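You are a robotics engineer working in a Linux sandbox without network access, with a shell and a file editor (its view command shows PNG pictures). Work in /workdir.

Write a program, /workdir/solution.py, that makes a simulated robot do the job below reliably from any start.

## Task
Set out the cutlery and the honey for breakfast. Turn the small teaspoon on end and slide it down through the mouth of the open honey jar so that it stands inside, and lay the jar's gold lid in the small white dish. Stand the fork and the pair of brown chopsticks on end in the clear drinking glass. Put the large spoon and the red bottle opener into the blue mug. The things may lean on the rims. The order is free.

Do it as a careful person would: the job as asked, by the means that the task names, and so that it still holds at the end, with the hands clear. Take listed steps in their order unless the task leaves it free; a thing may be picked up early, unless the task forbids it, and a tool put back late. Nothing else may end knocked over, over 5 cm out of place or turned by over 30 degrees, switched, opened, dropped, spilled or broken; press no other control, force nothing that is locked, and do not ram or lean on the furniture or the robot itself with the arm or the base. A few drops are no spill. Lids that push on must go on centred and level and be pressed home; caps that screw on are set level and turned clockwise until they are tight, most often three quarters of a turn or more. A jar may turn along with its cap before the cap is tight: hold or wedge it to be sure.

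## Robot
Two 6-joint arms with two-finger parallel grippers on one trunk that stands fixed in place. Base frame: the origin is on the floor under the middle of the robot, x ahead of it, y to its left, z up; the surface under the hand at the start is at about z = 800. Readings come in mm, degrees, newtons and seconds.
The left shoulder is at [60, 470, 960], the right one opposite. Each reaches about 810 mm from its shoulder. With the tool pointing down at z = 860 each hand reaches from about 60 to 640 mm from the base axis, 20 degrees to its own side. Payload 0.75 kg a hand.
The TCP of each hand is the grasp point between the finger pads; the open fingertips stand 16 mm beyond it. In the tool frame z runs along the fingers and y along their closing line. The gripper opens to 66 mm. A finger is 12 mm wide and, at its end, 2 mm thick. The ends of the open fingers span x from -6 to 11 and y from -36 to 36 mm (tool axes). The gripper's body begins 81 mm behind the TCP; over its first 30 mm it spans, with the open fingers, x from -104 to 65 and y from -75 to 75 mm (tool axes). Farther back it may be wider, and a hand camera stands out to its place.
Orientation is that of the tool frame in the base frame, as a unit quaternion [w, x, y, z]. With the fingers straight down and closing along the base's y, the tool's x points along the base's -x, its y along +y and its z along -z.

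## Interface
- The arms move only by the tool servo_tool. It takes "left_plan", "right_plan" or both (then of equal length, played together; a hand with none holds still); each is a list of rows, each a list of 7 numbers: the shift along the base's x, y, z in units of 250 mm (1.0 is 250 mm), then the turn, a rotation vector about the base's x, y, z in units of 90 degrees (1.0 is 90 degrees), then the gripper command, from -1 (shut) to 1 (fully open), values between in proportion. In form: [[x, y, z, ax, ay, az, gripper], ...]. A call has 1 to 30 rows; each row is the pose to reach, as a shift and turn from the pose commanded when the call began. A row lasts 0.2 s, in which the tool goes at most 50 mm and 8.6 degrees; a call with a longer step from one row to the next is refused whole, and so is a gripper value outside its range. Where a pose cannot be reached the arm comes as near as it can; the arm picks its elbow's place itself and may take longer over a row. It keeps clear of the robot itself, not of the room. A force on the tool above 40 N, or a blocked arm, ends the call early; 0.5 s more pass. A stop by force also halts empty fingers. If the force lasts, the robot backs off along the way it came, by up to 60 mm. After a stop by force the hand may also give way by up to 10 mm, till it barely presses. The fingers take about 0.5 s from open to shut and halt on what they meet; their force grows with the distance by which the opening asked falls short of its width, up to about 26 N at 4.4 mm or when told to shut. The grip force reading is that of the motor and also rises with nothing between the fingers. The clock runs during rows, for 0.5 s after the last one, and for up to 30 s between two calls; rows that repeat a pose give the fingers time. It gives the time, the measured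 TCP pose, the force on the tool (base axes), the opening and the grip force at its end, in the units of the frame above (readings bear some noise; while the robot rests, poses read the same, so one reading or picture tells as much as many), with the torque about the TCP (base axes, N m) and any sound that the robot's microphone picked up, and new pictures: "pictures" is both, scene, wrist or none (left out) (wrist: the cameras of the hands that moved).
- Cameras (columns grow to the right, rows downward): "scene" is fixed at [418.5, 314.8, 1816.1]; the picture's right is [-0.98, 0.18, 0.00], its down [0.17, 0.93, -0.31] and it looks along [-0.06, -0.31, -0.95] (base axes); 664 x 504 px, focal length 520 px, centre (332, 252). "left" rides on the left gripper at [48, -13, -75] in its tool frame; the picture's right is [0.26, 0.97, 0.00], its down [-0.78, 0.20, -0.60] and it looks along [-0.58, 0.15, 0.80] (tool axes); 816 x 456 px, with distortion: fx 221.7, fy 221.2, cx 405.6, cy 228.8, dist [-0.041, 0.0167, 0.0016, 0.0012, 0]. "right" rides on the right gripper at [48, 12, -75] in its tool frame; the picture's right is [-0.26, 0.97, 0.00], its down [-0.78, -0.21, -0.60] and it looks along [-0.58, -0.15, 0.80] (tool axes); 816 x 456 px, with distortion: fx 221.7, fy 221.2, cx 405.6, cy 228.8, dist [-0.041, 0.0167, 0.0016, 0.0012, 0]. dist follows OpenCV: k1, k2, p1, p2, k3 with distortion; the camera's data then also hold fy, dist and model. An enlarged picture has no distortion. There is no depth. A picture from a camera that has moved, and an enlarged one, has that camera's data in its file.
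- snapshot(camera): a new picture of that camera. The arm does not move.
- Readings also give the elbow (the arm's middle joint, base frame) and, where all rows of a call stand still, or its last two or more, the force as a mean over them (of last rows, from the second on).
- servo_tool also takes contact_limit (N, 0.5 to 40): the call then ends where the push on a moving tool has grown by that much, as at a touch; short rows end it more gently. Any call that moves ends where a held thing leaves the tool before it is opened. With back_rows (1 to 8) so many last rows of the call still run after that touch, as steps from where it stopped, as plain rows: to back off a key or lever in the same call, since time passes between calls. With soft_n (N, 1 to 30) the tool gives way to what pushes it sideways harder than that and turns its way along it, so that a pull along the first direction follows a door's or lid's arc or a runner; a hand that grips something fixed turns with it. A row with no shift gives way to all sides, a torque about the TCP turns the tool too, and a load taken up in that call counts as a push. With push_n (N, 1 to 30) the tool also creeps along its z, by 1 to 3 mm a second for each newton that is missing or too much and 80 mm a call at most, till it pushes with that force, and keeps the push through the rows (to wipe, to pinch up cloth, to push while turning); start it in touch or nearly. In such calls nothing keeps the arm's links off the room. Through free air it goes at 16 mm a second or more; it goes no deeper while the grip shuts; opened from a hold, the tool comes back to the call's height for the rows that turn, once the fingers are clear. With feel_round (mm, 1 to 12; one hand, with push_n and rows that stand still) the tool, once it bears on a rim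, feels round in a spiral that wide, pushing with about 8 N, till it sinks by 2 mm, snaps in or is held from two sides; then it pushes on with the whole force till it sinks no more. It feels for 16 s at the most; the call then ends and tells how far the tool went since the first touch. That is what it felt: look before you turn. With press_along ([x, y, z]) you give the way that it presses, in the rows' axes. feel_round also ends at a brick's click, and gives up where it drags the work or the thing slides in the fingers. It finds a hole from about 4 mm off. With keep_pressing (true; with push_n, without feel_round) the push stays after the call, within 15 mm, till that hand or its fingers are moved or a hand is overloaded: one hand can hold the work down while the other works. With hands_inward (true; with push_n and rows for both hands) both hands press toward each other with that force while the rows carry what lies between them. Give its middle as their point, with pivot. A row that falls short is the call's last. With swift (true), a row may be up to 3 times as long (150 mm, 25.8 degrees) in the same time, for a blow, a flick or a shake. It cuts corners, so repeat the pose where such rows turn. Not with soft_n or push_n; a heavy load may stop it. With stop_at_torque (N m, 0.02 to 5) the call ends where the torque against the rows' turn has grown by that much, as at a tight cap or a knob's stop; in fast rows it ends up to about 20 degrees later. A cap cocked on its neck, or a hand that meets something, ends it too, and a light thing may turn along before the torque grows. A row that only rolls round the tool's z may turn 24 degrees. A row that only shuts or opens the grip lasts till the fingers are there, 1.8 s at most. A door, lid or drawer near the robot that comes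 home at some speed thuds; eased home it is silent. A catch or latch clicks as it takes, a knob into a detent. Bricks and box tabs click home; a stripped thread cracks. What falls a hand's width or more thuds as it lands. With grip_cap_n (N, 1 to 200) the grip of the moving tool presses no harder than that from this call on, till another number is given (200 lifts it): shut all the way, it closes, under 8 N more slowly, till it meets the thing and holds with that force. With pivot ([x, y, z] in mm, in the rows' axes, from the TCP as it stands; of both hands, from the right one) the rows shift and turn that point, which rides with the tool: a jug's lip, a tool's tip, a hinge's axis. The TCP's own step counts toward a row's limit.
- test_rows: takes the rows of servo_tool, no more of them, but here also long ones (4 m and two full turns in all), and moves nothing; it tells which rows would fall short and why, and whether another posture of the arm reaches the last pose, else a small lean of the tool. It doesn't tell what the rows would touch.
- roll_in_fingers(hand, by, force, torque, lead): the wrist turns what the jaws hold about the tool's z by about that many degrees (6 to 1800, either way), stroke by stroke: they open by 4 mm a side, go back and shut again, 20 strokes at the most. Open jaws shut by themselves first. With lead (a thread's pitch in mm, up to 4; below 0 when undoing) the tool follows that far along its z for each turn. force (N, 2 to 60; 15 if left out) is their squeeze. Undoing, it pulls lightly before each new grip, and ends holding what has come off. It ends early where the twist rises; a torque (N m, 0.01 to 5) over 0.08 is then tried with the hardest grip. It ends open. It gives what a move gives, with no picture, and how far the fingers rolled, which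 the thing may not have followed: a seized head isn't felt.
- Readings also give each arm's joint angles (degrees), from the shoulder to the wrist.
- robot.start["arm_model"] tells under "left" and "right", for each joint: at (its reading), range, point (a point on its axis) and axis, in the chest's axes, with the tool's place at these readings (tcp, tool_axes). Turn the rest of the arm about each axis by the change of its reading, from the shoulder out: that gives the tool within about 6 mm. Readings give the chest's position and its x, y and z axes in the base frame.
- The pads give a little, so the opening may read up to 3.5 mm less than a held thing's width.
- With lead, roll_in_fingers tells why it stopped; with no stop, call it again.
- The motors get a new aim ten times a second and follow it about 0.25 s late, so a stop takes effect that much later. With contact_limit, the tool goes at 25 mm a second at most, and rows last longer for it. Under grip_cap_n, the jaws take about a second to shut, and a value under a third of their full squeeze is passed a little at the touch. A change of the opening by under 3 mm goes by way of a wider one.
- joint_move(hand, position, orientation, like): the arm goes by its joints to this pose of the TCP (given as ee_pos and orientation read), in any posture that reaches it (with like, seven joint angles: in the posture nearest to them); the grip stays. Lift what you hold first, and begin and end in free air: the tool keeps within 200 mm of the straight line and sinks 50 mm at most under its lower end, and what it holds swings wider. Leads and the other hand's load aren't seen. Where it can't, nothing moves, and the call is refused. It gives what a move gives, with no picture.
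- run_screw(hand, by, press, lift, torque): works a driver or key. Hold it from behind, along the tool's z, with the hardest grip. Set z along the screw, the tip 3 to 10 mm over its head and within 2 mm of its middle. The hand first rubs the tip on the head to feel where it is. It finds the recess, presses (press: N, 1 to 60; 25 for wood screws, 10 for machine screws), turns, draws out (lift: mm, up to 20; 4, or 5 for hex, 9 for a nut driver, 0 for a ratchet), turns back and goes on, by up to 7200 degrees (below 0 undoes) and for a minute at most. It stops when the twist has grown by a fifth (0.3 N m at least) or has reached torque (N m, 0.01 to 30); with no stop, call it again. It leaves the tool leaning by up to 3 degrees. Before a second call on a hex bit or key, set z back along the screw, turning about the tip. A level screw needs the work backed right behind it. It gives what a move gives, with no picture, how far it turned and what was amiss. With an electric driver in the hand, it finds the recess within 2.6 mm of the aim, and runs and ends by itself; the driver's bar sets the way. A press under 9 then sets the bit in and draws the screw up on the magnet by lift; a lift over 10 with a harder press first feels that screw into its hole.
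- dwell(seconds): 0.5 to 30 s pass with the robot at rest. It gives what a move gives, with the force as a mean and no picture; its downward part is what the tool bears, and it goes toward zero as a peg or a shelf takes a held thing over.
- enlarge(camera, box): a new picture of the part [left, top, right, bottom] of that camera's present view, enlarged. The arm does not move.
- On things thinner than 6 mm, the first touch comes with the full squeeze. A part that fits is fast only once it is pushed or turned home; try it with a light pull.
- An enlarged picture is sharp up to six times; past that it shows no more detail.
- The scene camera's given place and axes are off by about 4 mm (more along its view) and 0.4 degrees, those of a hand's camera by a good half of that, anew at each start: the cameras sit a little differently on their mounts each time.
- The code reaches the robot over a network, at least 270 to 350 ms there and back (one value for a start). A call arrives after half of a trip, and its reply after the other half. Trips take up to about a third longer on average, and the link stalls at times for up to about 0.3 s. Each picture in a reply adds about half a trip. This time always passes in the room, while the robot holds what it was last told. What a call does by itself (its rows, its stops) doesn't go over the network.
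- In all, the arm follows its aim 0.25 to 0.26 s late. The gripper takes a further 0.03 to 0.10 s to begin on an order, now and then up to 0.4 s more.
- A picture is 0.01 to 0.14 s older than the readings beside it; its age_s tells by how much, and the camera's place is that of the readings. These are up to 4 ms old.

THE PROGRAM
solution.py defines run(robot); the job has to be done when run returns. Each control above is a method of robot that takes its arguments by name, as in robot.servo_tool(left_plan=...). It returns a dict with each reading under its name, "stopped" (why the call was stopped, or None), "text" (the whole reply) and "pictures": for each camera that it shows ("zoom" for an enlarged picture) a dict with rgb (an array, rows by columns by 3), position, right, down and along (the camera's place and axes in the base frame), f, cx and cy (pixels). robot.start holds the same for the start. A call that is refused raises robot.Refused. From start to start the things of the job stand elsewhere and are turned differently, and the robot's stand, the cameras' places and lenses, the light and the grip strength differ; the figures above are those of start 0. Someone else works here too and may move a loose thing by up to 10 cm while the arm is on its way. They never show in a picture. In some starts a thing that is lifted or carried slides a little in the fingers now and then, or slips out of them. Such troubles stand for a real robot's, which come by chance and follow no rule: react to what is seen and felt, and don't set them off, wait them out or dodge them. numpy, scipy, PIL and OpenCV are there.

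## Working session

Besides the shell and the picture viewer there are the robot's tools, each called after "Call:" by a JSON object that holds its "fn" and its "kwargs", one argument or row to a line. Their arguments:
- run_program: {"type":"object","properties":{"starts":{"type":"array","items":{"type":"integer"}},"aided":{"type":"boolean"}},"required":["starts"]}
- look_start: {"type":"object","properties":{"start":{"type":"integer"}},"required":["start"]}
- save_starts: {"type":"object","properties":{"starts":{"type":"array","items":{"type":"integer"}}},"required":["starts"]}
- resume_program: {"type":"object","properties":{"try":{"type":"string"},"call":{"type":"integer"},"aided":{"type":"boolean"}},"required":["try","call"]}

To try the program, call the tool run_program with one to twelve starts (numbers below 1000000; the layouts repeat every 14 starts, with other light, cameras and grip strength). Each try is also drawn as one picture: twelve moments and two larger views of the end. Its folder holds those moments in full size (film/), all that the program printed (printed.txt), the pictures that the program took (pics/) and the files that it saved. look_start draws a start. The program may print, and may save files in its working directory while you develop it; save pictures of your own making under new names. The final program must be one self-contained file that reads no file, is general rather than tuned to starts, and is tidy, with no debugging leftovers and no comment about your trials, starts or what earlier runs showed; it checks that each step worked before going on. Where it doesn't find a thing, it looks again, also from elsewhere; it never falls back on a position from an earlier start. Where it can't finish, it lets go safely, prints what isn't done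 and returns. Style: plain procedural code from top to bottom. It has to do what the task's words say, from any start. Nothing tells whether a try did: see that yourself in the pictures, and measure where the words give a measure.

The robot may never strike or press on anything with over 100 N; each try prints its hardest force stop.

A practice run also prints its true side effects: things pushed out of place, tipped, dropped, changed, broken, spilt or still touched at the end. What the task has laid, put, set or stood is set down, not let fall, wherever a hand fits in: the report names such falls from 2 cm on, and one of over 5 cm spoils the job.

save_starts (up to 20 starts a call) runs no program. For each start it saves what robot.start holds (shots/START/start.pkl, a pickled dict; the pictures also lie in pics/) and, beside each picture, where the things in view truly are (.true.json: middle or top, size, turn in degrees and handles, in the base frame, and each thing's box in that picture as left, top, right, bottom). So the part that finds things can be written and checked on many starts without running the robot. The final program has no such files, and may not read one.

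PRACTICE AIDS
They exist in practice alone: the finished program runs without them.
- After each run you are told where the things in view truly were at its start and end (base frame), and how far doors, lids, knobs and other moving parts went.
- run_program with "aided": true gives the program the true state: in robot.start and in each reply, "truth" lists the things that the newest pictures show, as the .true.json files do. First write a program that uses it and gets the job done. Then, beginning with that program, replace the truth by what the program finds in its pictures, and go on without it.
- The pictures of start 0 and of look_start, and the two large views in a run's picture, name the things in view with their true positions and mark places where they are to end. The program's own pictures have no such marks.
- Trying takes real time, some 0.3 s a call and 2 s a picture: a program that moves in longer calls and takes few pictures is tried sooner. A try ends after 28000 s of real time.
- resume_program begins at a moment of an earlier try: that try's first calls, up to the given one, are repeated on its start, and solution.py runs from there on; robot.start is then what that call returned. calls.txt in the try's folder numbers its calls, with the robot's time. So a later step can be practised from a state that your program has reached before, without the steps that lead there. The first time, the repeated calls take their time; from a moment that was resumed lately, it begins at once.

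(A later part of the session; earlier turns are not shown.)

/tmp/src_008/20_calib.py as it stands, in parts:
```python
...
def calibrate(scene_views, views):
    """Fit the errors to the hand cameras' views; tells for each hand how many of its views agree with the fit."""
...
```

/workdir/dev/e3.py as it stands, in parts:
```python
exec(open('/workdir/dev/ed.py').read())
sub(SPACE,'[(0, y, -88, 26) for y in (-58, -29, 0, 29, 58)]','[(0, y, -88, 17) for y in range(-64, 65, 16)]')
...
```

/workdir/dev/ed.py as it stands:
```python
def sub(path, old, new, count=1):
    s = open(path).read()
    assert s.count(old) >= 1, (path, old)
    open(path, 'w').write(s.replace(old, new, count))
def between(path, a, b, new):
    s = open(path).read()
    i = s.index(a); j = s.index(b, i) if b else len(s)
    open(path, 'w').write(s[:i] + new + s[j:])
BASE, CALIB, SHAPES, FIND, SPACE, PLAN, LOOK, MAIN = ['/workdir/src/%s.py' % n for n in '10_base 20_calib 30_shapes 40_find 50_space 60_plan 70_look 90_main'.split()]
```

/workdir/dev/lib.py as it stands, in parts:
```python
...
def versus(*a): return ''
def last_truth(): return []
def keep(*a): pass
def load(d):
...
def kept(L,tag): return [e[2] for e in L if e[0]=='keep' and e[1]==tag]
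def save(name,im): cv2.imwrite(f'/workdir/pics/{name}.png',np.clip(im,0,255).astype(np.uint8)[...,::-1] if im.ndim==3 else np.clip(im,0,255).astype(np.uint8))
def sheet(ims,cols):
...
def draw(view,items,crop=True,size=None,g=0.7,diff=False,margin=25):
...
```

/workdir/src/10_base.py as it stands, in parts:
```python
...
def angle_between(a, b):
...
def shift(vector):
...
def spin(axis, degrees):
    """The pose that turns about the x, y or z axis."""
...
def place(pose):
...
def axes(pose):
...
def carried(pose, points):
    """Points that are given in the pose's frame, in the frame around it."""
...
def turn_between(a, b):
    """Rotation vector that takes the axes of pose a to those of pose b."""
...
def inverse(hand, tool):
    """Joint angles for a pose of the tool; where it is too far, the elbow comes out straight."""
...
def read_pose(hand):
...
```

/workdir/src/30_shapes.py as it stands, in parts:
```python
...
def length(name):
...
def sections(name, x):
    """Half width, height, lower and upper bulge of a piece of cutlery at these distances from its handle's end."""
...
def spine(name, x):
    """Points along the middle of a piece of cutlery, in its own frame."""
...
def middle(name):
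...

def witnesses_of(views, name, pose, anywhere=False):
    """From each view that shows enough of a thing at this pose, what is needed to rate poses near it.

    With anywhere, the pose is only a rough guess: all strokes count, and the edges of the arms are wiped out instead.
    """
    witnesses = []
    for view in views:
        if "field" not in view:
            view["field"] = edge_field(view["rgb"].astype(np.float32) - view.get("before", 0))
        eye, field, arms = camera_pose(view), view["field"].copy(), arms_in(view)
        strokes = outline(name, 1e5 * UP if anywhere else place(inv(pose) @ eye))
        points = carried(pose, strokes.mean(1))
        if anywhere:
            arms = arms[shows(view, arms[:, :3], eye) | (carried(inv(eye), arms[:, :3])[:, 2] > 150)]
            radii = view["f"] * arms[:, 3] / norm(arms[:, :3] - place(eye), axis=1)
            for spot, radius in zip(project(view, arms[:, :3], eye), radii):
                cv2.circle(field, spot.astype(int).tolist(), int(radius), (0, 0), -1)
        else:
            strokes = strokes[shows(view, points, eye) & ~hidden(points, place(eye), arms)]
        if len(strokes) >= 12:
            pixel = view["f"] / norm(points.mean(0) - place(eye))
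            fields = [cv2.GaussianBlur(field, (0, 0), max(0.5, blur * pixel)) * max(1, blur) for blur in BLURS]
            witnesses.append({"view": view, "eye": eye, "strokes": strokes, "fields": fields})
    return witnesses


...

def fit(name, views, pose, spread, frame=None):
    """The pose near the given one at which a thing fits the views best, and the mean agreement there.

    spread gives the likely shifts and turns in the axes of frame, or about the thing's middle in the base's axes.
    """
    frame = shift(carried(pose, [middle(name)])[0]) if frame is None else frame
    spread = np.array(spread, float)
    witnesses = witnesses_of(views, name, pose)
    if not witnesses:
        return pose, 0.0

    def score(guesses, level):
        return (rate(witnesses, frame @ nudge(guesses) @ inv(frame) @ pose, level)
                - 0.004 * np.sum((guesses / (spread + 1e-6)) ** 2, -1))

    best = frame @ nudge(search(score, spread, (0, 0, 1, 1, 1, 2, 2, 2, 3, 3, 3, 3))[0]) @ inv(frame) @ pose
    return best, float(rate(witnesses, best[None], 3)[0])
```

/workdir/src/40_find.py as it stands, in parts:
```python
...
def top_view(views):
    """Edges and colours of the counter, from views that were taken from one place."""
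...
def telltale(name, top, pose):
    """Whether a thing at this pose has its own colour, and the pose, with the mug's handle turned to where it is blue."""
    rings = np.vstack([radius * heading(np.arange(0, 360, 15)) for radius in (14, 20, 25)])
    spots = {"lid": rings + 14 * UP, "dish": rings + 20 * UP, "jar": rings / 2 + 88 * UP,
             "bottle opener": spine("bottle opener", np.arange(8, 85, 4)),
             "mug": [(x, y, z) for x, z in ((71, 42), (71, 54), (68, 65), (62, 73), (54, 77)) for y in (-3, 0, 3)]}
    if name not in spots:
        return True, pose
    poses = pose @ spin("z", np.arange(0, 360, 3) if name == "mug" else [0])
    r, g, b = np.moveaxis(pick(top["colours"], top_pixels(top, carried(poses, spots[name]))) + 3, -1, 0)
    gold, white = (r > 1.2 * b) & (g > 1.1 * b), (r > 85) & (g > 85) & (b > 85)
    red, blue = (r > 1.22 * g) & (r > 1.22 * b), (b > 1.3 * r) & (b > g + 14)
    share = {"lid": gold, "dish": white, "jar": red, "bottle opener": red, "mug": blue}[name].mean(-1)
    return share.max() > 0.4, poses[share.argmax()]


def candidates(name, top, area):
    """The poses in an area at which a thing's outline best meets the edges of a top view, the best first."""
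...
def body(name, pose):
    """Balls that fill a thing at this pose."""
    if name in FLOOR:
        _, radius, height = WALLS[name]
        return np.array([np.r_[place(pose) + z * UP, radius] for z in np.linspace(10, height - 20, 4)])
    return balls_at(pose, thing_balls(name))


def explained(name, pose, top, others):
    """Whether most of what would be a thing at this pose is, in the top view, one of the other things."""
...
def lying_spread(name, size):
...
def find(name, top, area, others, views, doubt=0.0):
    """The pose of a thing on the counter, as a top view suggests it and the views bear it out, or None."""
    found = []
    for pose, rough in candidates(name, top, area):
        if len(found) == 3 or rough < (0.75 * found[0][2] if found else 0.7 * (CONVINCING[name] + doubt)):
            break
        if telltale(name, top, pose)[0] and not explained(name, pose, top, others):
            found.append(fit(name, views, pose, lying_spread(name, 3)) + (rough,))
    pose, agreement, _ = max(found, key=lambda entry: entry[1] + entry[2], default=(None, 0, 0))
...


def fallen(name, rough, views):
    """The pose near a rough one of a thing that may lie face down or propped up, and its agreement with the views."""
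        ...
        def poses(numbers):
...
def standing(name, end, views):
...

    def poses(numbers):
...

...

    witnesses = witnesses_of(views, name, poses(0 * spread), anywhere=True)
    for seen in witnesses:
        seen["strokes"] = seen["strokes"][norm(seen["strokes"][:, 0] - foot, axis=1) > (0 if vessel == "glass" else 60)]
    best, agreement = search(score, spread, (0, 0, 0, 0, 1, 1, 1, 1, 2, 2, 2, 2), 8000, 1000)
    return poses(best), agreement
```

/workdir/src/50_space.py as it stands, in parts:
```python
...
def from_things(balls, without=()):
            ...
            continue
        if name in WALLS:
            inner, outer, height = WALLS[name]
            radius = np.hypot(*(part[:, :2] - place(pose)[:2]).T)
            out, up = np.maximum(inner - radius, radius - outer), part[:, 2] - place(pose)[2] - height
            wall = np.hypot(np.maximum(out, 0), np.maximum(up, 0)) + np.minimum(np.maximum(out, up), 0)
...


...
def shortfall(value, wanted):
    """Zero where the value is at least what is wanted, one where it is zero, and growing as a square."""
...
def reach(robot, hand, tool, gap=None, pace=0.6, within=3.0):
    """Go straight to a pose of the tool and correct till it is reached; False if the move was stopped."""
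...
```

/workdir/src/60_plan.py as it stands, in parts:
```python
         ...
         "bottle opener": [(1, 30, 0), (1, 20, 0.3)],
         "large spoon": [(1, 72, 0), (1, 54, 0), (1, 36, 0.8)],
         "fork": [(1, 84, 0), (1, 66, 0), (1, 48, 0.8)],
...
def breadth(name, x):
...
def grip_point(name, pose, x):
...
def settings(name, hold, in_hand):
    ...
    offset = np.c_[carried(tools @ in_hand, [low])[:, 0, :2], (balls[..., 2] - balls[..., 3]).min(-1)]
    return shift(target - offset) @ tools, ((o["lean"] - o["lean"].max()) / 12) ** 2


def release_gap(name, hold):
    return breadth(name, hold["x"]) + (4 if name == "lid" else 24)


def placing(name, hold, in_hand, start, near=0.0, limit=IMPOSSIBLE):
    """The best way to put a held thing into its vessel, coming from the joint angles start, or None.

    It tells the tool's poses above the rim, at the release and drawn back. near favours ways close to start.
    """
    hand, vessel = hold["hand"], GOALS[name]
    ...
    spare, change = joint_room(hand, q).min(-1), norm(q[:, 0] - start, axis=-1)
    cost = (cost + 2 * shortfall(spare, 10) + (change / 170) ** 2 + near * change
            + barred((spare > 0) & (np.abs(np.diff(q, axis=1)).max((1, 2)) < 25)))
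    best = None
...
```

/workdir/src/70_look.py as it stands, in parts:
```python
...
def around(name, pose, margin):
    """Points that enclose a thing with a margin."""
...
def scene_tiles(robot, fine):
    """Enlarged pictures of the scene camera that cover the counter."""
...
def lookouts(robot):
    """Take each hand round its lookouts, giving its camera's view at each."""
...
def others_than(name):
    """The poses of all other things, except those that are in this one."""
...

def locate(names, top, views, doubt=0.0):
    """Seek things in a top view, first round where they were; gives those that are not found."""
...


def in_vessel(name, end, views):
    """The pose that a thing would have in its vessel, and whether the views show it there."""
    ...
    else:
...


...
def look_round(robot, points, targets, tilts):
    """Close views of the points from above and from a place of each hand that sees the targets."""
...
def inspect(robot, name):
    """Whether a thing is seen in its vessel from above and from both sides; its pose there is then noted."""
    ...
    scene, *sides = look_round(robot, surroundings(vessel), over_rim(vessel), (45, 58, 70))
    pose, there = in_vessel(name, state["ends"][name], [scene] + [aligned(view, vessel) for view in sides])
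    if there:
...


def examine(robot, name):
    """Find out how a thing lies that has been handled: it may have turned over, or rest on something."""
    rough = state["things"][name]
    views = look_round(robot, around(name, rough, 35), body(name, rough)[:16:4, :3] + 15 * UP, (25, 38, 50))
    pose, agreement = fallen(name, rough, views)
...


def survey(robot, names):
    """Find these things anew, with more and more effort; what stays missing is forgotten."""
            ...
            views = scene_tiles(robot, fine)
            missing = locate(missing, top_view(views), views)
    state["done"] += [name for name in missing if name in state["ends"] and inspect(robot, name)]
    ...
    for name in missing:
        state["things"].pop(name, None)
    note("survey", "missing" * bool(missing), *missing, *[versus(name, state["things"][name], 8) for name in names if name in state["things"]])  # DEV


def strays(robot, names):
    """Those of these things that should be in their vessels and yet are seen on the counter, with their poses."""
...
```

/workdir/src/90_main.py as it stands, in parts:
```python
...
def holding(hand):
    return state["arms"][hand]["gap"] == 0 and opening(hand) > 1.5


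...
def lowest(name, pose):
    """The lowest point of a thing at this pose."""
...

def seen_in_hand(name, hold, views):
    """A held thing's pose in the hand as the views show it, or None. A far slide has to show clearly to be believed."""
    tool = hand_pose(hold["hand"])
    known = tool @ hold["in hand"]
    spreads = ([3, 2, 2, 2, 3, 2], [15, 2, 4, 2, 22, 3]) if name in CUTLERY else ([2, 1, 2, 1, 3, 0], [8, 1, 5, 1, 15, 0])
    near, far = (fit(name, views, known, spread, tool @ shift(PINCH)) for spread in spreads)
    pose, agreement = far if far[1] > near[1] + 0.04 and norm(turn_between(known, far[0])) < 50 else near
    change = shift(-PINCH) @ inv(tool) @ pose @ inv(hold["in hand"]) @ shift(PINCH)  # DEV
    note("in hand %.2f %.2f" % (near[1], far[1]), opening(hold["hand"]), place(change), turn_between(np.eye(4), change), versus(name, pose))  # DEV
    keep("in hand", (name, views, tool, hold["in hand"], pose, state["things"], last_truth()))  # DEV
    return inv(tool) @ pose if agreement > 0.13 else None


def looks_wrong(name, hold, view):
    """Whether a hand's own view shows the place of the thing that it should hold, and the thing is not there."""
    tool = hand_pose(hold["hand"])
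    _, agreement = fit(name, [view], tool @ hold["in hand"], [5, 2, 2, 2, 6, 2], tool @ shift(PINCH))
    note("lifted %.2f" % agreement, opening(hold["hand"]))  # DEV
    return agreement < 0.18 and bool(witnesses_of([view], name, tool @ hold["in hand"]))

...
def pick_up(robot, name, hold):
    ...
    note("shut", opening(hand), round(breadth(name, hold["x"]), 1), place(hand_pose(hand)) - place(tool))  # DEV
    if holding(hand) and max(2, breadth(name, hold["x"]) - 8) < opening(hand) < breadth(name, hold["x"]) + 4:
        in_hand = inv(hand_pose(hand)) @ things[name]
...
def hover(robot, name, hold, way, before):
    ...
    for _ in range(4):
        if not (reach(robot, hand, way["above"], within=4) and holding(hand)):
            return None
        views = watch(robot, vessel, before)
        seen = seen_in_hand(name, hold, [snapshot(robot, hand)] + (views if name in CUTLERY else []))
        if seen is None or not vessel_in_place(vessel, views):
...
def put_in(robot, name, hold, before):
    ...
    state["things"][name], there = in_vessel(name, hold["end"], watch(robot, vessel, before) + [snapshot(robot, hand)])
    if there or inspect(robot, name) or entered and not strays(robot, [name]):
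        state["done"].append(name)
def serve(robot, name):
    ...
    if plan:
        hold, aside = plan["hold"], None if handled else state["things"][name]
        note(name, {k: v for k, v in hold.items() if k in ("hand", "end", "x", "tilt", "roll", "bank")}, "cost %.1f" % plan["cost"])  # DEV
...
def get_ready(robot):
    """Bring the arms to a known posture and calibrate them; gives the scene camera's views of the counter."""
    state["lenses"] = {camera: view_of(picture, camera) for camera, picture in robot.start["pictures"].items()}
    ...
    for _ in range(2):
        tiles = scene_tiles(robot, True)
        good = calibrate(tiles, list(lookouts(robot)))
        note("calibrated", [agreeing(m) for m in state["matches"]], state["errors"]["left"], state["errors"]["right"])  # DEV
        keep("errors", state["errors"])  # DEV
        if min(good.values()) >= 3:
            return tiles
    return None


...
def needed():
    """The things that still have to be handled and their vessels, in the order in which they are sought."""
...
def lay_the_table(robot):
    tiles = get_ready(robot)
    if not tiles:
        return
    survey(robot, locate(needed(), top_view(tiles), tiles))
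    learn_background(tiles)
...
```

```bash
cd /workdir && cat > dev/e4.py <<'E'
exec(open('/workdir/dev/ed.py').read())
sub(FIND,'''             "bottle opener": spine("bottle opener", np.arange(8, 85, 4)),
''','''             "bottle opener": spine("bottle opener", np.arange(8, 85, 4)),
             "chopsticks": [(x, y, 6) for x in range(90, 220, 10) for y in range(-7, 8, 2)],
''')
sub(FIND,'''    red, blue = (r > 1.22 * g) & (r > 1.22 * b), (b > 1.3 * r) & (b > g + 14)
    share = {"lid": gold, "dish": white, "jar": red, "bottle opener": red, "mug": blue}[name].mean(-1)
    return share.max() > 0.4, poses[share.argmax()]
''','''    red, brown, blue = (r > 1.22 * g) & (r > 1.22 * b), (r > 1.1 * g) & (r > 1.1 * b), (b > 1.3 * r) & (b > g + 14)
    share = {"lid": gold, "dish": white, "jar": red, "bottle opener": red, "chopsticks": brown, "mug": blue}[name].mean(-1)
    return share.max() > (0.12 if name == "chopsticks" else 0.4), poses[share.argmax()]
''')
E
python3 dev/e4.py; cat > dev/t53.py <<'E'
exec(open('/workdir/dev/lib.py').read())
def note(*a,**k): pass
def centre(n,p): return carried(p,[middle(n)])[0,:2]
for f in sorted(glob.glob('/workdir/dev/data/*.pkl'))[int(sys.argv[1])::2]:
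    D=pickle.load(open(f,'rb')); state['errors']=D['errors']; top=top_view(D['tiles']); T=D['truth']; known={}; row=[]
    for n in CONVINCING:
        true=None; false=(0,0,0,None); k=0
        for p,r in candidates(n,top,SEARCH_AREA)[:14]:
            if not telltale(n,top,p)[0] or explained(n,p,top,known): continue
            good=norm(centre(n,p)-centre(n,T[n]))<22
            if good and true is not None or (not good and k>=3): continue
            if not good and norm(centre(n,p)-centre(n,T[n]))<60: continue
            p,a=fit(n,D['tiles'],p,lying_spread(n,3))
            if good: true=(a,r,k,p)
            else: false=max(false,(a+r,a,r,p),key=lambda x:x[0]); k+=1
        if true: known[n]=true[3]
        if not true or true[0]+true[1]-false[0]<0.25 or true[2]>0:
            row.append('%s %s / %.2f %.2f at %s'%(n[:5],'%.2f %.2f #%d'%true[:3] if true else 'MISSED',false[1],false[2],false[3] is not None and centre(n,false[3]).round()))
    print(f[18:-4],*row,sep=' | ',flush=True)
E
(OMP_NUM_THREADS=1 python3 dev/t53.py 0 > /tmp/a.txt &  OMP_NUM_THREADS=1 python3 dev/t53.py 1 > /tmp/b.txt; wait); sort /tmp/a.txt /tmp/b.txt
```

```text
008_start2 | glass 0.21 0.18 #0 / 0.14 0.15 at [653.  84.]
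008_start3 | glass 0.25 0.22 #0 / 0.14 0.14 at [650. -25.] | teasp 0.35 0.28 #0 / 0.25 0.26 at [657. 109.]
009_start14 | fork 0.48 0.38 #0 / 0.32 0.28 at [691. 108.]
009_start15 | glass 0.28 0.24 #0 / 0.16 0.15 at [564.  41.]
009_start24 | teasp 0.48 0.34 #0 / 0.30 0.30 at [260. 232.]
010_start16 | glass 0.26 0.18 #0 / 0.18 0.18 at [404. 297.]
010_start18
010_start19 | jar 0.35 0.29 #1 / 0.28 0.29 at [375. 295.] | glass 0.32 0.32 #0 / 0.21 0.24 at [362. 302.] | fork 0.45 0.38 #0 / 0.32 0.29 at [689. 103.] | teasp 0.34 0.35 #0 / 0.24 0.28 at [ 552. -157.]
010_start20 | large 0.45 0.36 #0 / 0.37 0.28 at [393. 147.]
010_start21 | glass 0.33 0.32 #0 / 0.23 0.21 at [363. 348.] | fork 0.43 0.31 #2 / 0.32 0.31 at [684. 150.]
010_start22 | glass 0.26 0.21 #0 / 0.17 0.14 at [422. -98.]
010_start23 | lid 0.58 0.52 #0 / 0.48 0.39 at [ 604. -107.]
010_start31 | glass 0.26 0.24 #0 / 0.20 0.21 at [359. 345.]
011_start0 | glass 0.28 0.22 #0 / 0.17 0.21 at [355. 348.] | fork 0.50 0.31 #1 / 0.26 0.32 at [692. 151.]
011_start12 | glass 0.24 0.24 #0 / 0.16 0.16 at [ 439. -144.]
011_start5 | glass 0.30 0.29 #0 / 0.22 0.24 at [366. 299.]
011_start9 | glass 0.31 0.29 #0 / 0.16 0.19 at [311. 248.] | fork 0.49 0.36 #0 / 0.30 0.31 at [631.  58.]
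```

```bash
cd /workdir && cat > dev/t54.py <<'E'
exec(open('/workdir/dev/lib.py').read())
def note(*a,**k): pass
def centre(n,p): return carried(p,[middle(n)])[0,:2]
out=[]
for f in sorted(glob.glob('/workdir/dev/data/*.pkl'))[int(sys.argv[1])::2]:
    D=pickle.load(open(f,'rb')); state['errors']=D['errors']; top=top_view(D['tiles']); T=D['truth']; known={}
    for n in CONVINCING:
        true=None; k=0
        for p,r in candidates(n,top,SEARCH_AREA)[:14]:
            if not telltale(n,top,p)[0] or explained(n,p,top,known): continue
            good=norm(centre(n,p)-centre(n,T[n]))<22
            if good and true is not None or (not good and k>=3): continue
            if not good and norm(centre(n,p)-centre(n,T[n]))<60: continue
            t=time.time(); p1,a=fit(n,D['tiles'],p,lying_spread(n,3)); t1=time.time()
            p2,b=fit(n,D['tiles']+D['looks'],p,lying_spread(n,3))
            out.append((f[18:-4],n,good,r,a,b,norm(centre(n,p1)-centre(n,p2)),t1-t,time.time()-t1))
            if good: true=p1
            else: k+=1
        if true is not None: known[n]=true
pickle.dump(out,open(f'/tmp/o{sys.argv[1]}.pkl','wb'))
E
(OMP_NUM_THREADS=1 python3 dev/t54.py 0 &  OMP_NUM_THREADS=1 python3 dev/t54.py 1; wait); python3 - <<'E'
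import pickle,numpy as np
o=pickle.load(open('/tmp/o0.pkl','rb'))+pickle.load(open('/tmp/o1.pkl','rb'))
for n in dict.fromkeys(x[1] for x in o):
    t=np.array([x[3:] for x in o if x[1]==n and x[2]]); f=np.array([x[3:] for x in o if x[1]==n and not x[2]]).reshape(-1,6)
    print('%-14s true n=%d min: rough %.2f scene %.2f all %.2f (mean %.2f) shift %.1f | false n=%d max: %s | time %.1f %.1f'%(n,len(t),*t[:,:3].min(0),t[:,2].mean(),t[:,3].max(),len(f),f[:,:3].max(0,initial=0).round(2),t[:,4].mean(),t[:,5].mean()))
E
```

```text
Still running in the background as job /tmp/bash_jobs.1000/17591414567d (pid 4948).
```

```bash
cat /tmp/bash_jobs.1000/17591414567d/stdout; cd /workdir; cat > dev/t55.py <<'E'
exec(open('/workdir/dev/lib.py').read())
rows=[]
for d in ['011_start0','011_start5','011_start9','011_start12','010_start23','010_start19','010_start20','010_start22']:
    L=load(d)
    for e in L:
        if e[0]=='servo_tool' and not isinstance(e[2],str):
            h='left' if 'left_plan' in e[1] else 'right'; state['reply']=e[2]
            if e[2][h+'_ee_pos'][2]>860: rows.append((inverse(h,read_pose(h))[2],norm(e[2][h+'_wrist_force'])))
    del L
rows=np.array(rows)
for lo in (25,35,40,45,50,55,60,70,90):
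    m=(rows[:,0]>=lo)&(rows[:,0]<lo+(5 if 35<=lo<60 else 10 if lo<70 else 20))
    if m.any(): print(lo,m.sum(),np.percentile(rows[m,1],[50,90,100]))
E
OMP_NUM_THREADS=1 python3 dev/t55.py
```

```text
lid            true n=17 min: rough 0.48 scene 0.43 all 0.46 (mean 0.53) shift 0.8 | false n=10 max: [0.39 0.48 0.27] | time 1.0 2.0
mug            true n=17 min: rough 0.44 scene 0.42 all 0.51 (mean 0.56) shift 0.8 | false n=10 max: [0.15 0.13 0.09] | time 0.7 1.7
dish           true n=17 min: rough 0.39 scene 0.55 all 0.47 (mean 0.50) shift 0.2 | false n=23 max: [0.28 0.31 0.2 ] | time 0.6 1.4
bottle opener  true n=17 min: rough 0.32 scene 0.37 all 0.39 (mean 0.46) shift 1.8 | false n=1 max: [0.22 0.22 0.2 ] | time 0.7 2.3
jar            true n=17 min: rough 0.19 scene 0.25 all 0.24 (mean 0.27) shift 4.1 | false n=1 max: [0.29 0.28 0.16] | time 0.8 2.5
glass          true n=17 min: rough 0.18 scene 0.21 all 0.18 (mean 0.23) shift 2.3 | false n=51 max: [0.24 0.23 0.21] | time 1.0 3.1
chopsticks     true n=17 min: rough 0.30 scene 0.45 all 0.56 (mean 0.60) shift 0.4 | false n=3 max: [0.28 0.27 0.31] | time 0.8 2.5
large spoon    true n=17 min: rough 0.33 scene 0.45 all 0.49 (mean 0.61) shift 0.5 | false n=51 max: [0.31 0.4  0.38] | time 0.8 2.3
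fork           true n=17 min: rough 0.28 scene 0.41 all 0.42 (mean 0.48) shift 1.9 | false n=51 max: [0.32 0.32 0.27] | time 1.1 3.5
teaspoon       true n=17 min: rough 0.28 scene 0.34 all 0.49 (mean 0.57) shift 1.8 | false n=50 max: [0.35 0.38 0.29] | time 0.8 2.9
25 9 [31.  34.8 36.7]
35 30 [31.3 35.3 36.9]
40 28 [28.3 33.2 35.2]
45 28 [25.2 29.3 32.2]
50 36 [22.1 27.4 30.1]
55 35 [21.7 28.  31.1]
60 184 [21.4 25.2 29.6]
70 238 [10.3 21.2 25.3]
90 247 [13.  17.7 20.9]
```

```bash
cd /workdir && cat > dev/e5.py <<'E'
exec(open('/workdir/dev/ed.py').read())
sub(FIND,'''    if name in FLOOR:
        _, radius, height = WALLS[name]
        return np.array([np.r_[place(pose) + z * UP, radius] for z in np.linspace(10, height - 20, 4)])
''','''    if name in WALLS:
        _, radius, height = WALLS[name]
        return np.array([np.r_[place(pose) + z * UP, radius] for z in np.linspace(10, max(10, height - 20), 4)])
''')
sub(FIND,'len(found) == 3','len(found) == 5')
sub(PLAN,'"large spoon": [(1, 72, 0), (1, 54, 0), (1, 36, 0.8)],','"large spoon": [(1, 72, 0), (1, 54, 0), (1, 36, 0.8), (-1, 110, 1.5)],')
between(PLAN,'def release_gap(name, hold):','def placing(','''def release_gap(name, hold):
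    """An opening that lets a thing go and cannot catch the part of it that stands above the fingers."""
    if name == "lid":
        return breadth(name, 0) + 4
    upper = np.linspace(hold["x"], 0 if hold["end"] == 1 else length(name))
    return max(breadth(name, hold["x"]) + 24, 2 * sections(name, upper)[0].max() + 12)


''')
sub(PLAN,'''    cost = (cost + 2 * shortfall(spare, 10) + (change / 170) ** 2 + near * change
''','''    # With the elbow nearly straight, the joints' friction reads as a force that stops the arm.
    cost = (cost + 2 * shortfall(spare, 10) + 10 * shortfall(q[:, :5, 2].min(-1) - 20, 35) + (change / 170) ** 2 + near * change
''')
sub(PLAN,'''((o["lean"] - o["lean"].max()) / 12) ** 2
''','''((o["lean"] - o["lean"].max()) / (12 if hold["end"] == 1 else 9)) ** 2
''')
# look
t=open(LOOK).read()
i=t.index('def locate('); j=t.index('def in_vessel(')
t=t[:i]+t[j:]
t=t.replace('def survey(robot, names):','''def locate(robot, names, top, views, doubt=0.0):
    """Seek things in a top view, first round where they were; gives those that are not found."""
    things, missing = state["things"], []
    for name in names:
        pose, areas = None, [SEARCH_AREA]
        if name in things:
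            x, y, _ = carried(things[name], [middle(name)])[0]
            areas.insert(0, (x - 120, x + 120, y - 120, y + 120))
        if name in things and name in FLOOR:
            pose, agreement = fit(name, views, things[name], lying_spread(name, 3))
            note("again", name, "%.2f" % agreement, level=1)  # DEV
            pose = pose if agreement > CONVINCING[name] else None
        for area in areas:
            if pose is None and name in state["handled"]:
                pose = examine(robot, name, find(name, top, area, others_than(name), views, doubt - 0.07))
            elif pose is None:
                pose = find(name, top, area, others_than(name), views, doubt)
        if pose is None:
            missing.append(name)
            continue
        for piece in state["done"]:
            if GOALS[piece] == name:
                things[piece] = shift(place(pose) - place(things[name])) @ things[piece]
        things[name] = pose
    return missing


def survey(robot, names):''')
t=t.replace('locate(missing,','locate(robot, missing,')
open(LOOK,'w').write(t)
between(LOOK,'def examine(robot, name):','def locate(','''def examine(robot, name, rough):
    """How a thing lies that may have turned over or rest on something; None if it is not near its rough pose."""
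    if rough is None:
        return None
    state["things"].pop(name, None)
    views = look_round(robot, around(name, rough, 35), body(name, rough)[:16:4, :3] + 15 * UP, (25, 38, 50))
    pose, agreement = fallen(name, rough, views)
    note("examined", name, "%.2f" % agreement, round(place(pose)[2] - TABLE), pose[2, :3] * 57.3, versus(name, pose))  # DEV
    keep("fallen", (name, rough, views, state["things"], pose, last_truth()))  # DEV
    return pose if agreement > 0.23 else None


''')
sub(LOOK,'''    state["things"].pop(name, None)
    views = look_round''','''    views = look_round''')
for p in (LOOK,MAIN):
    t=open(p).read().replace('state["ends"]','state["handled"]').replace('ends={}','handled={}'); open(p,'w').write(t)
sub(MAIN,'''    handled = name in state["handled"]
    if handled:
        examine(robot, name)
''','')
sub(MAIN,'None if handled else state["things"][name]','None if name in state["handled"] else state["things"][name]')
sub(MAIN,'''    if there or inspect(robot, name) or entered and not strays(robot, [name]):''','''    if (there or inspect(robot, name) or entered) and not strays(robot, [name]):''')
sub(MAIN,'opening(hand) > 1.5','opening(hand) > 0.7')
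sub(MAIN,'''holding(hand) and max(2, breadth(name, hold["x"]) - 8) < opening(hand) < breadth(name, hold["x"]) + 4''','''holding(hand) and -9 < opening(hand) - breadth(name, hold["x"]) < 4''')
sub(MAIN,'''        if not (reach(robot, hand, way["above"], within=4) and holding(hand)):
            return None
''','''        reach(robot, hand, way["above"], within=4)
        if not holding(hand):
            return None
''')
between(MAIN,'def seen_in_hand(','def looks_wrong(','''def seen_in_hand(name, hold, views):
    """A held thing's pose in the hand as the views show it, or None. A far slide or roll has to show clearly to be believed."""
    tool = hand_pose(hold["hand"])
    known = tool @ hold["in hand"]
    if name in CUTLERY:
        x, _, z = axes(hold["in hand"]) @ (spine(name, length(name) / 2) - spine(name, 5))
        frame = tool @ shift(grip_point(name, hold["in hand"], hold["x"]) * [1, 0, 1]) @ spin("y", -np.degrees(np.arctan2(z, x)))
        spreads = [3, 2, 2, 3, 3, 2], [15, 2, 4, 3, 22, 3], [4, 2, 2, 40, 4, 2]
    else:
        frame, spreads = tool @ shift(PINCH), ([2, 1, 2, 1, 3, 0], [8, 1, 5, 1, 15, 0])
    fits = [fit(name, views, known, spread, frame) for spread in spreads]
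    pose, agreement = max(fits, key=lambda entry: entry[1] + 0.035 * (entry is fits[0]) - (angle_between(known[:3, 0], entry[0][:3, 0]) > 50))
    change = inv(frame) @ pose @ inv(known) @ frame  # DEV
    note("in hand", *["%.2f" % f[1] for f in fits], opening(hold["hand"]), place(change), turn_between(np.eye(4), change), versus(name, pose))  # DEV
    keep("in hand", (name, views, tool, hold["in hand"], pose, state["things"], last_truth()))  # DEV
    return inv(tool) @ pose if agreement > 0.13 else None


''')
sub(MAIN,'''"""Bring the arms to a known posture and calibrate them; gives the scene camera's views of the counter."""''','''"""Bring the arms to a known posture and calibrate them; gives the scene camera's and the hands' views of the counter."""''')
sub(MAIN,'''        tiles = scene_tiles(robot, True)
        good = calibrate(tiles, list(lookouts(robot)))
''','''        tiles, views = scene_tiles(robot, True), list(lookouts(robot))
        good = calibrate(tiles, views)
''')
sub(MAIN,'''            return tiles
    return None
''','''            return tiles, views
    return None, None
''')
sub(MAIN,'''    tiles = get_ready(robot)
''','''    tiles, views = get_ready(robot)
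''')
sub(MAIN,'locate(needed(), top_view(tiles), tiles))','locate(robot, needed(), top_view(tiles), tiles + views))')
E
python3 dev/e5.py; cat > dev/t56.py <<'E'
exec(open('/workdir/dev/lib.py').read())
ims=[]
for d in sys.argv[1:]:
    L=load(d); state['errors']=kept(L,'errors')[-1]
    K=[k for k in kept(L,'in hand') if k[0]=='large spoon']
    ih=K[0][3]
    for name,views,tool,old,pose,things,truth in K[:3]:
        state['things']=things; hand=views[0]['camera']
        hand_pose=lambda h: tool
        opening=lambda h: views[0]['arms'][hand][1]
        ih=seen_in_hand(name,{'hand':hand,'in hand':ih,'x':114},views); print('   foot',lowest(name,tool@ih)-place(things['mug']),'was',lowest(name,pose)-place(things['mug']))
        for v in views: ims.append(draw(v,[(name,tool@ih,(0,255,0))],size=(200,200),margin=40))
    del L
save('a',sheet(ims,6))
E
OMP_NUM_THREADS=1 python3 dev/t56.py 011_start12 011_start5 010_start23 010_start20
```

```text
in hand 0.21 0.20 0.20 4.8 [-2.6  3.1 -0.7] [3.  0.5 4.8] 
   foot [ 24.   -1.5 119.4] was [ 36.4 -13.  122.1]
in hand 0.18 0.19 0.19 4.8 [-0.2 -0.6 -1.8] [ 2.  -0.3  0.4] 
   foot [ 10.2  14.9 122.2] was [ 17.    3.4 122.5]
in hand 0.09 0.20 0.20 4.8 [ 4.4  0.5 -0. ] [-34.7  13.8  -1.8] 
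   foot [-11.8  -2.6  87.5] was [  5.6 -34.5  91.1]
in hand 0.29 0.40 0.36 4.0 [-0.9 -0.7  3.1] [ 1.6 16.7 -1. ] 
   foot [-24.    3.  127.8] was [-24.2   3.5 127.8]
in hand 0.38 0.38 0.38 4.0 [-0.8  0.1 -0. ] [ 0.5 -1.   0.1] 
   foot [ -4.3 -20.7 120.3] was [ -4.5 -20.5 120.4]
in hand 0.35 0.35 0.35 4.0 [-0.3  0.   0.4] [ 0.3  0.3 -0.1] 
   foot [ -6.5 -17.4  74.1] was [ -6.5 -17.4  74.2]
in hand 0.36 0.35 0.34 3.8 [ 1.1 -0.6 -0.8] [11.5 -2.9 -1.7] 
   foot [  3.1 -18.6 122.2] was [  0.1 -22.  118.1]
in hand 0.30 0.30 0.27 3.8 [ 0.5 -0.5  0.9] [ 3.5 -0.4 -0.3] 
   foot [ -3.1 -17.6  79.6] was [ -3.3 -20.1  74. ]
in hand 0.24 0.24 0.38 4.6 [-2.7 -0.7 -1.7] [77.4 -6.2  1.4] 
   foot [ 19.1  -0.2 117.3] was [ 18.2 -12.  119.2]
in hand 0.20 0.20 0.25 5.0 [2.4 1.5 1.1] [39.6  0.4 -0.8] 
   foot [16.1 -1.9 78.7] was [20.1 -6.3 77.7]
```

View /workdir/pics/a.png

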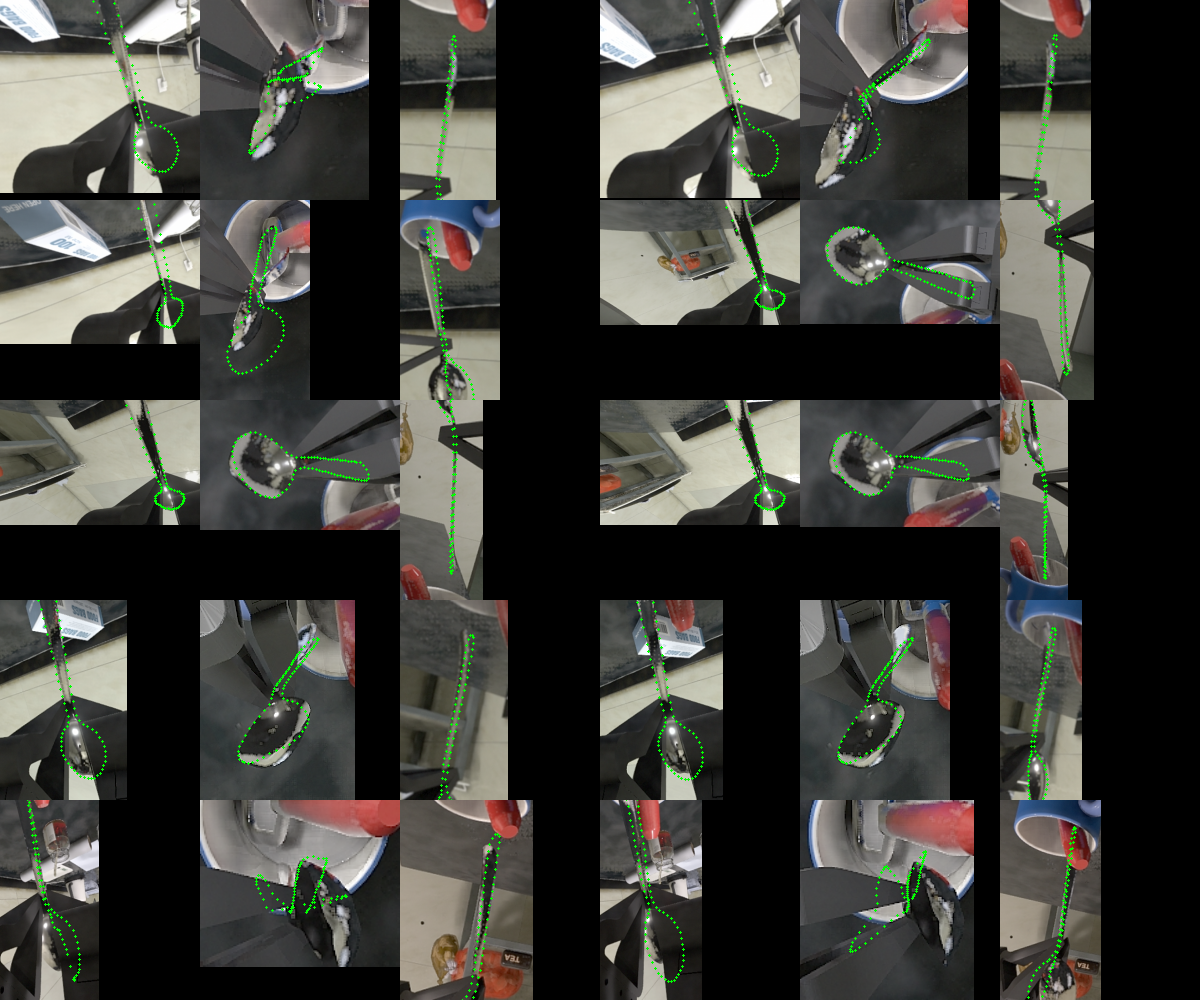

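```bash
cd /workdir && cat > dev/e6.py <<'E'
exec(open('/workdir/dev/ed.py').read())
sub(SHAPES,'def witnesses_of(views, name, pose, anywhere=False):','def witnesses_of(views, name, pose, part=(-99, 999), anywhere=False):')
sub(SHAPES,'''    With anywhere, the pose is only a rough guess: all strokes count, and the edges of the arms are wiped out instead.
''','''    Only the part between two values of the thing's x counts. With anywhere, the pose is only a rough guess: no
    stroke is taken to be hidden, and the edges of the arms are wiped out instead.
''')
sub(SHAPES,'''        points = carried(pose, strokes.mean(1))
''','''        strokes = strokes[(strokes[:, 0, 0] > part[0]) & (strokes[:, 0, 0] < part[1])]
        points = carried(pose, strokes.mean(1))
''')
sub(SHAPES,'def fit(name, views, pose, spread, frame=None):','def fit(name, views, pose, spread, frame=None, part=(-99, 999)):')
sub(SHAPES,'witnesses = witnesses_of(views, name, pose)\n    if not','witnesses = witnesses_of(views, name, pose, part)\n    if not')
sub(FIND,'''    witnesses = witnesses_of(views, name, poses(0 * spread), anywhere=True)
    for seen in witnesses:
        seen["strokes"] = seen["strokes"][norm(seen["strokes"][:, 0] - foot, axis=1) > (0 if vessel == "glass" else 60)]
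''','''    sunk = -1 if vessel == "glass" else 60
    witnesses = witnesses_of(views, name, poses(0 * spread), (-1, length(name) - sunk) if end == 1 else (sunk, 999), anywhere=True)
''')
between(MAIN,'def seen_in_hand(','def looks_wrong(','''def seen_in_hand(name, hold, views):
    """A held thing's pose in the hand as the views show it, or None. A far slide has to show clearly to be believed."""
    tool = hand_pose(hold["hand"])
    known = tool @ hold["in hand"]
    spreads = ([3, 2, 2, 2, 3, 2], [15, 2, 4, 2, 22, 3]) if name in CUTLERY else ([2, 1, 2, 1, 3, 0], [8, 1, 5, 1, 15, 0])
    # Held by its neck, a spoon may roll in the fingers, which swings its bowl but not its handle.
    part = (-99, hold["x"] if name in TWO_FACED and hold["end"] == -1 else 999)
    near, far = (fit(name, views, known, spread, tool @ shift(PINCH), part) for spread in spreads)
    pose, agreement = far if far[1] > near[1] + 0.04 and norm(turn_between(known, far[0])) < 50 else near
    change = shift(-PINCH) @ inv(tool) @ pose @ inv(hold["in hand"]) @ shift(PINCH)  # DEV
    note("in hand %.2f %.2f" % (near[1], far[1]), opening(hold["hand"]), place(change), turn_between(np.eye(4), change), versus(name, pose))  # DEV
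    keep("in hand", (name, views, tool, hold["in hand"], pose, state["things"], last_truth()))  # DEV
    return inv(tool) @ pose if agreement > 0.13 else None


''')
sub(PLAN,'(-1, 110, 1.5)]','(-1, 112, 0.5)]')
E
python3 dev/e6.py; sed -i "s/'x':114}/'x':114,'end':-1}/" dev/t56.py; OMP_NUM_THREADS=1 python3 dev/t56.py 011_start12 011_start5 010_start23 010_start20
```

```text
in hand 0.22 0.22 4.8 [ 2.3 -0.3  1.3] [-0.1  0.9  0.7] 
   foot [ 17.8   2.4 119.3] was [ 36.4 -13.  122.1]
in hand 0.24 0.24 4.8 [-2.2  0.   2.1] [-0.1 -1.  -2.2] 
   foot [  7.8  18.5 124.7] was [ 17.    3.4 122.5]
in hand 0.15 0.19 4.8 [-3.9 -3.7  3.7] [ 1.6 -7.6 -2.1] 
   foot [31.5 22.4 79.1] was [  5.6 -34.5  91.1]
in hand 0.31 0.46 4.0 [ 5.5 -0.3 -3.1] [-1.5 18.   1.1] 
   foot [-25.7   5.1 126.6] was [-24.2   3.5 127.8]
in hand 0.45 0.45 4.0 [0.3 0.3 0.1] [ 0.3 -1.2 -0.8] 
   foot [ -6.  -20.8 118.8] was [ -4.5 -20.5 120.4]
in hand 0.34 0.46 4.0 [ 7.9 -0.3  3.8] [-1.5 21.3  2.1] 
   foot [-40.5  -8.6  85.8] was [ -6.5 -17.4  74.2]
in hand 0.34 0.35 3.8 [1.9 0.2 2.6] [-1.8  0.   0.9] 
   foot [ -1.7 -17.6 118.7] was [  0.1 -22.  118.1]
in hand 0.28 0.29 3.8 [1.6 0.1 0.6] [-2.   1.9 -0.5] 
   foot [-11.5 -15.3  74.8] was [ -3.3 -20.1  74. ]
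in hand 0.32 0.32 4.6 [ 1.5 -1.5  0.6] [ 1.1  0.3 -0.4] 
   foot [ 18.2 -11.3 119. ] was [ 18.2 -12.  119.2]
in hand 0.28 0.28 5.0 [3.1 0.5 1.9] [ 0.3 -1.7 -0.3] 
   foot [20.5 -6.7 73.7] was [20.1 -6.3 77.7]
```

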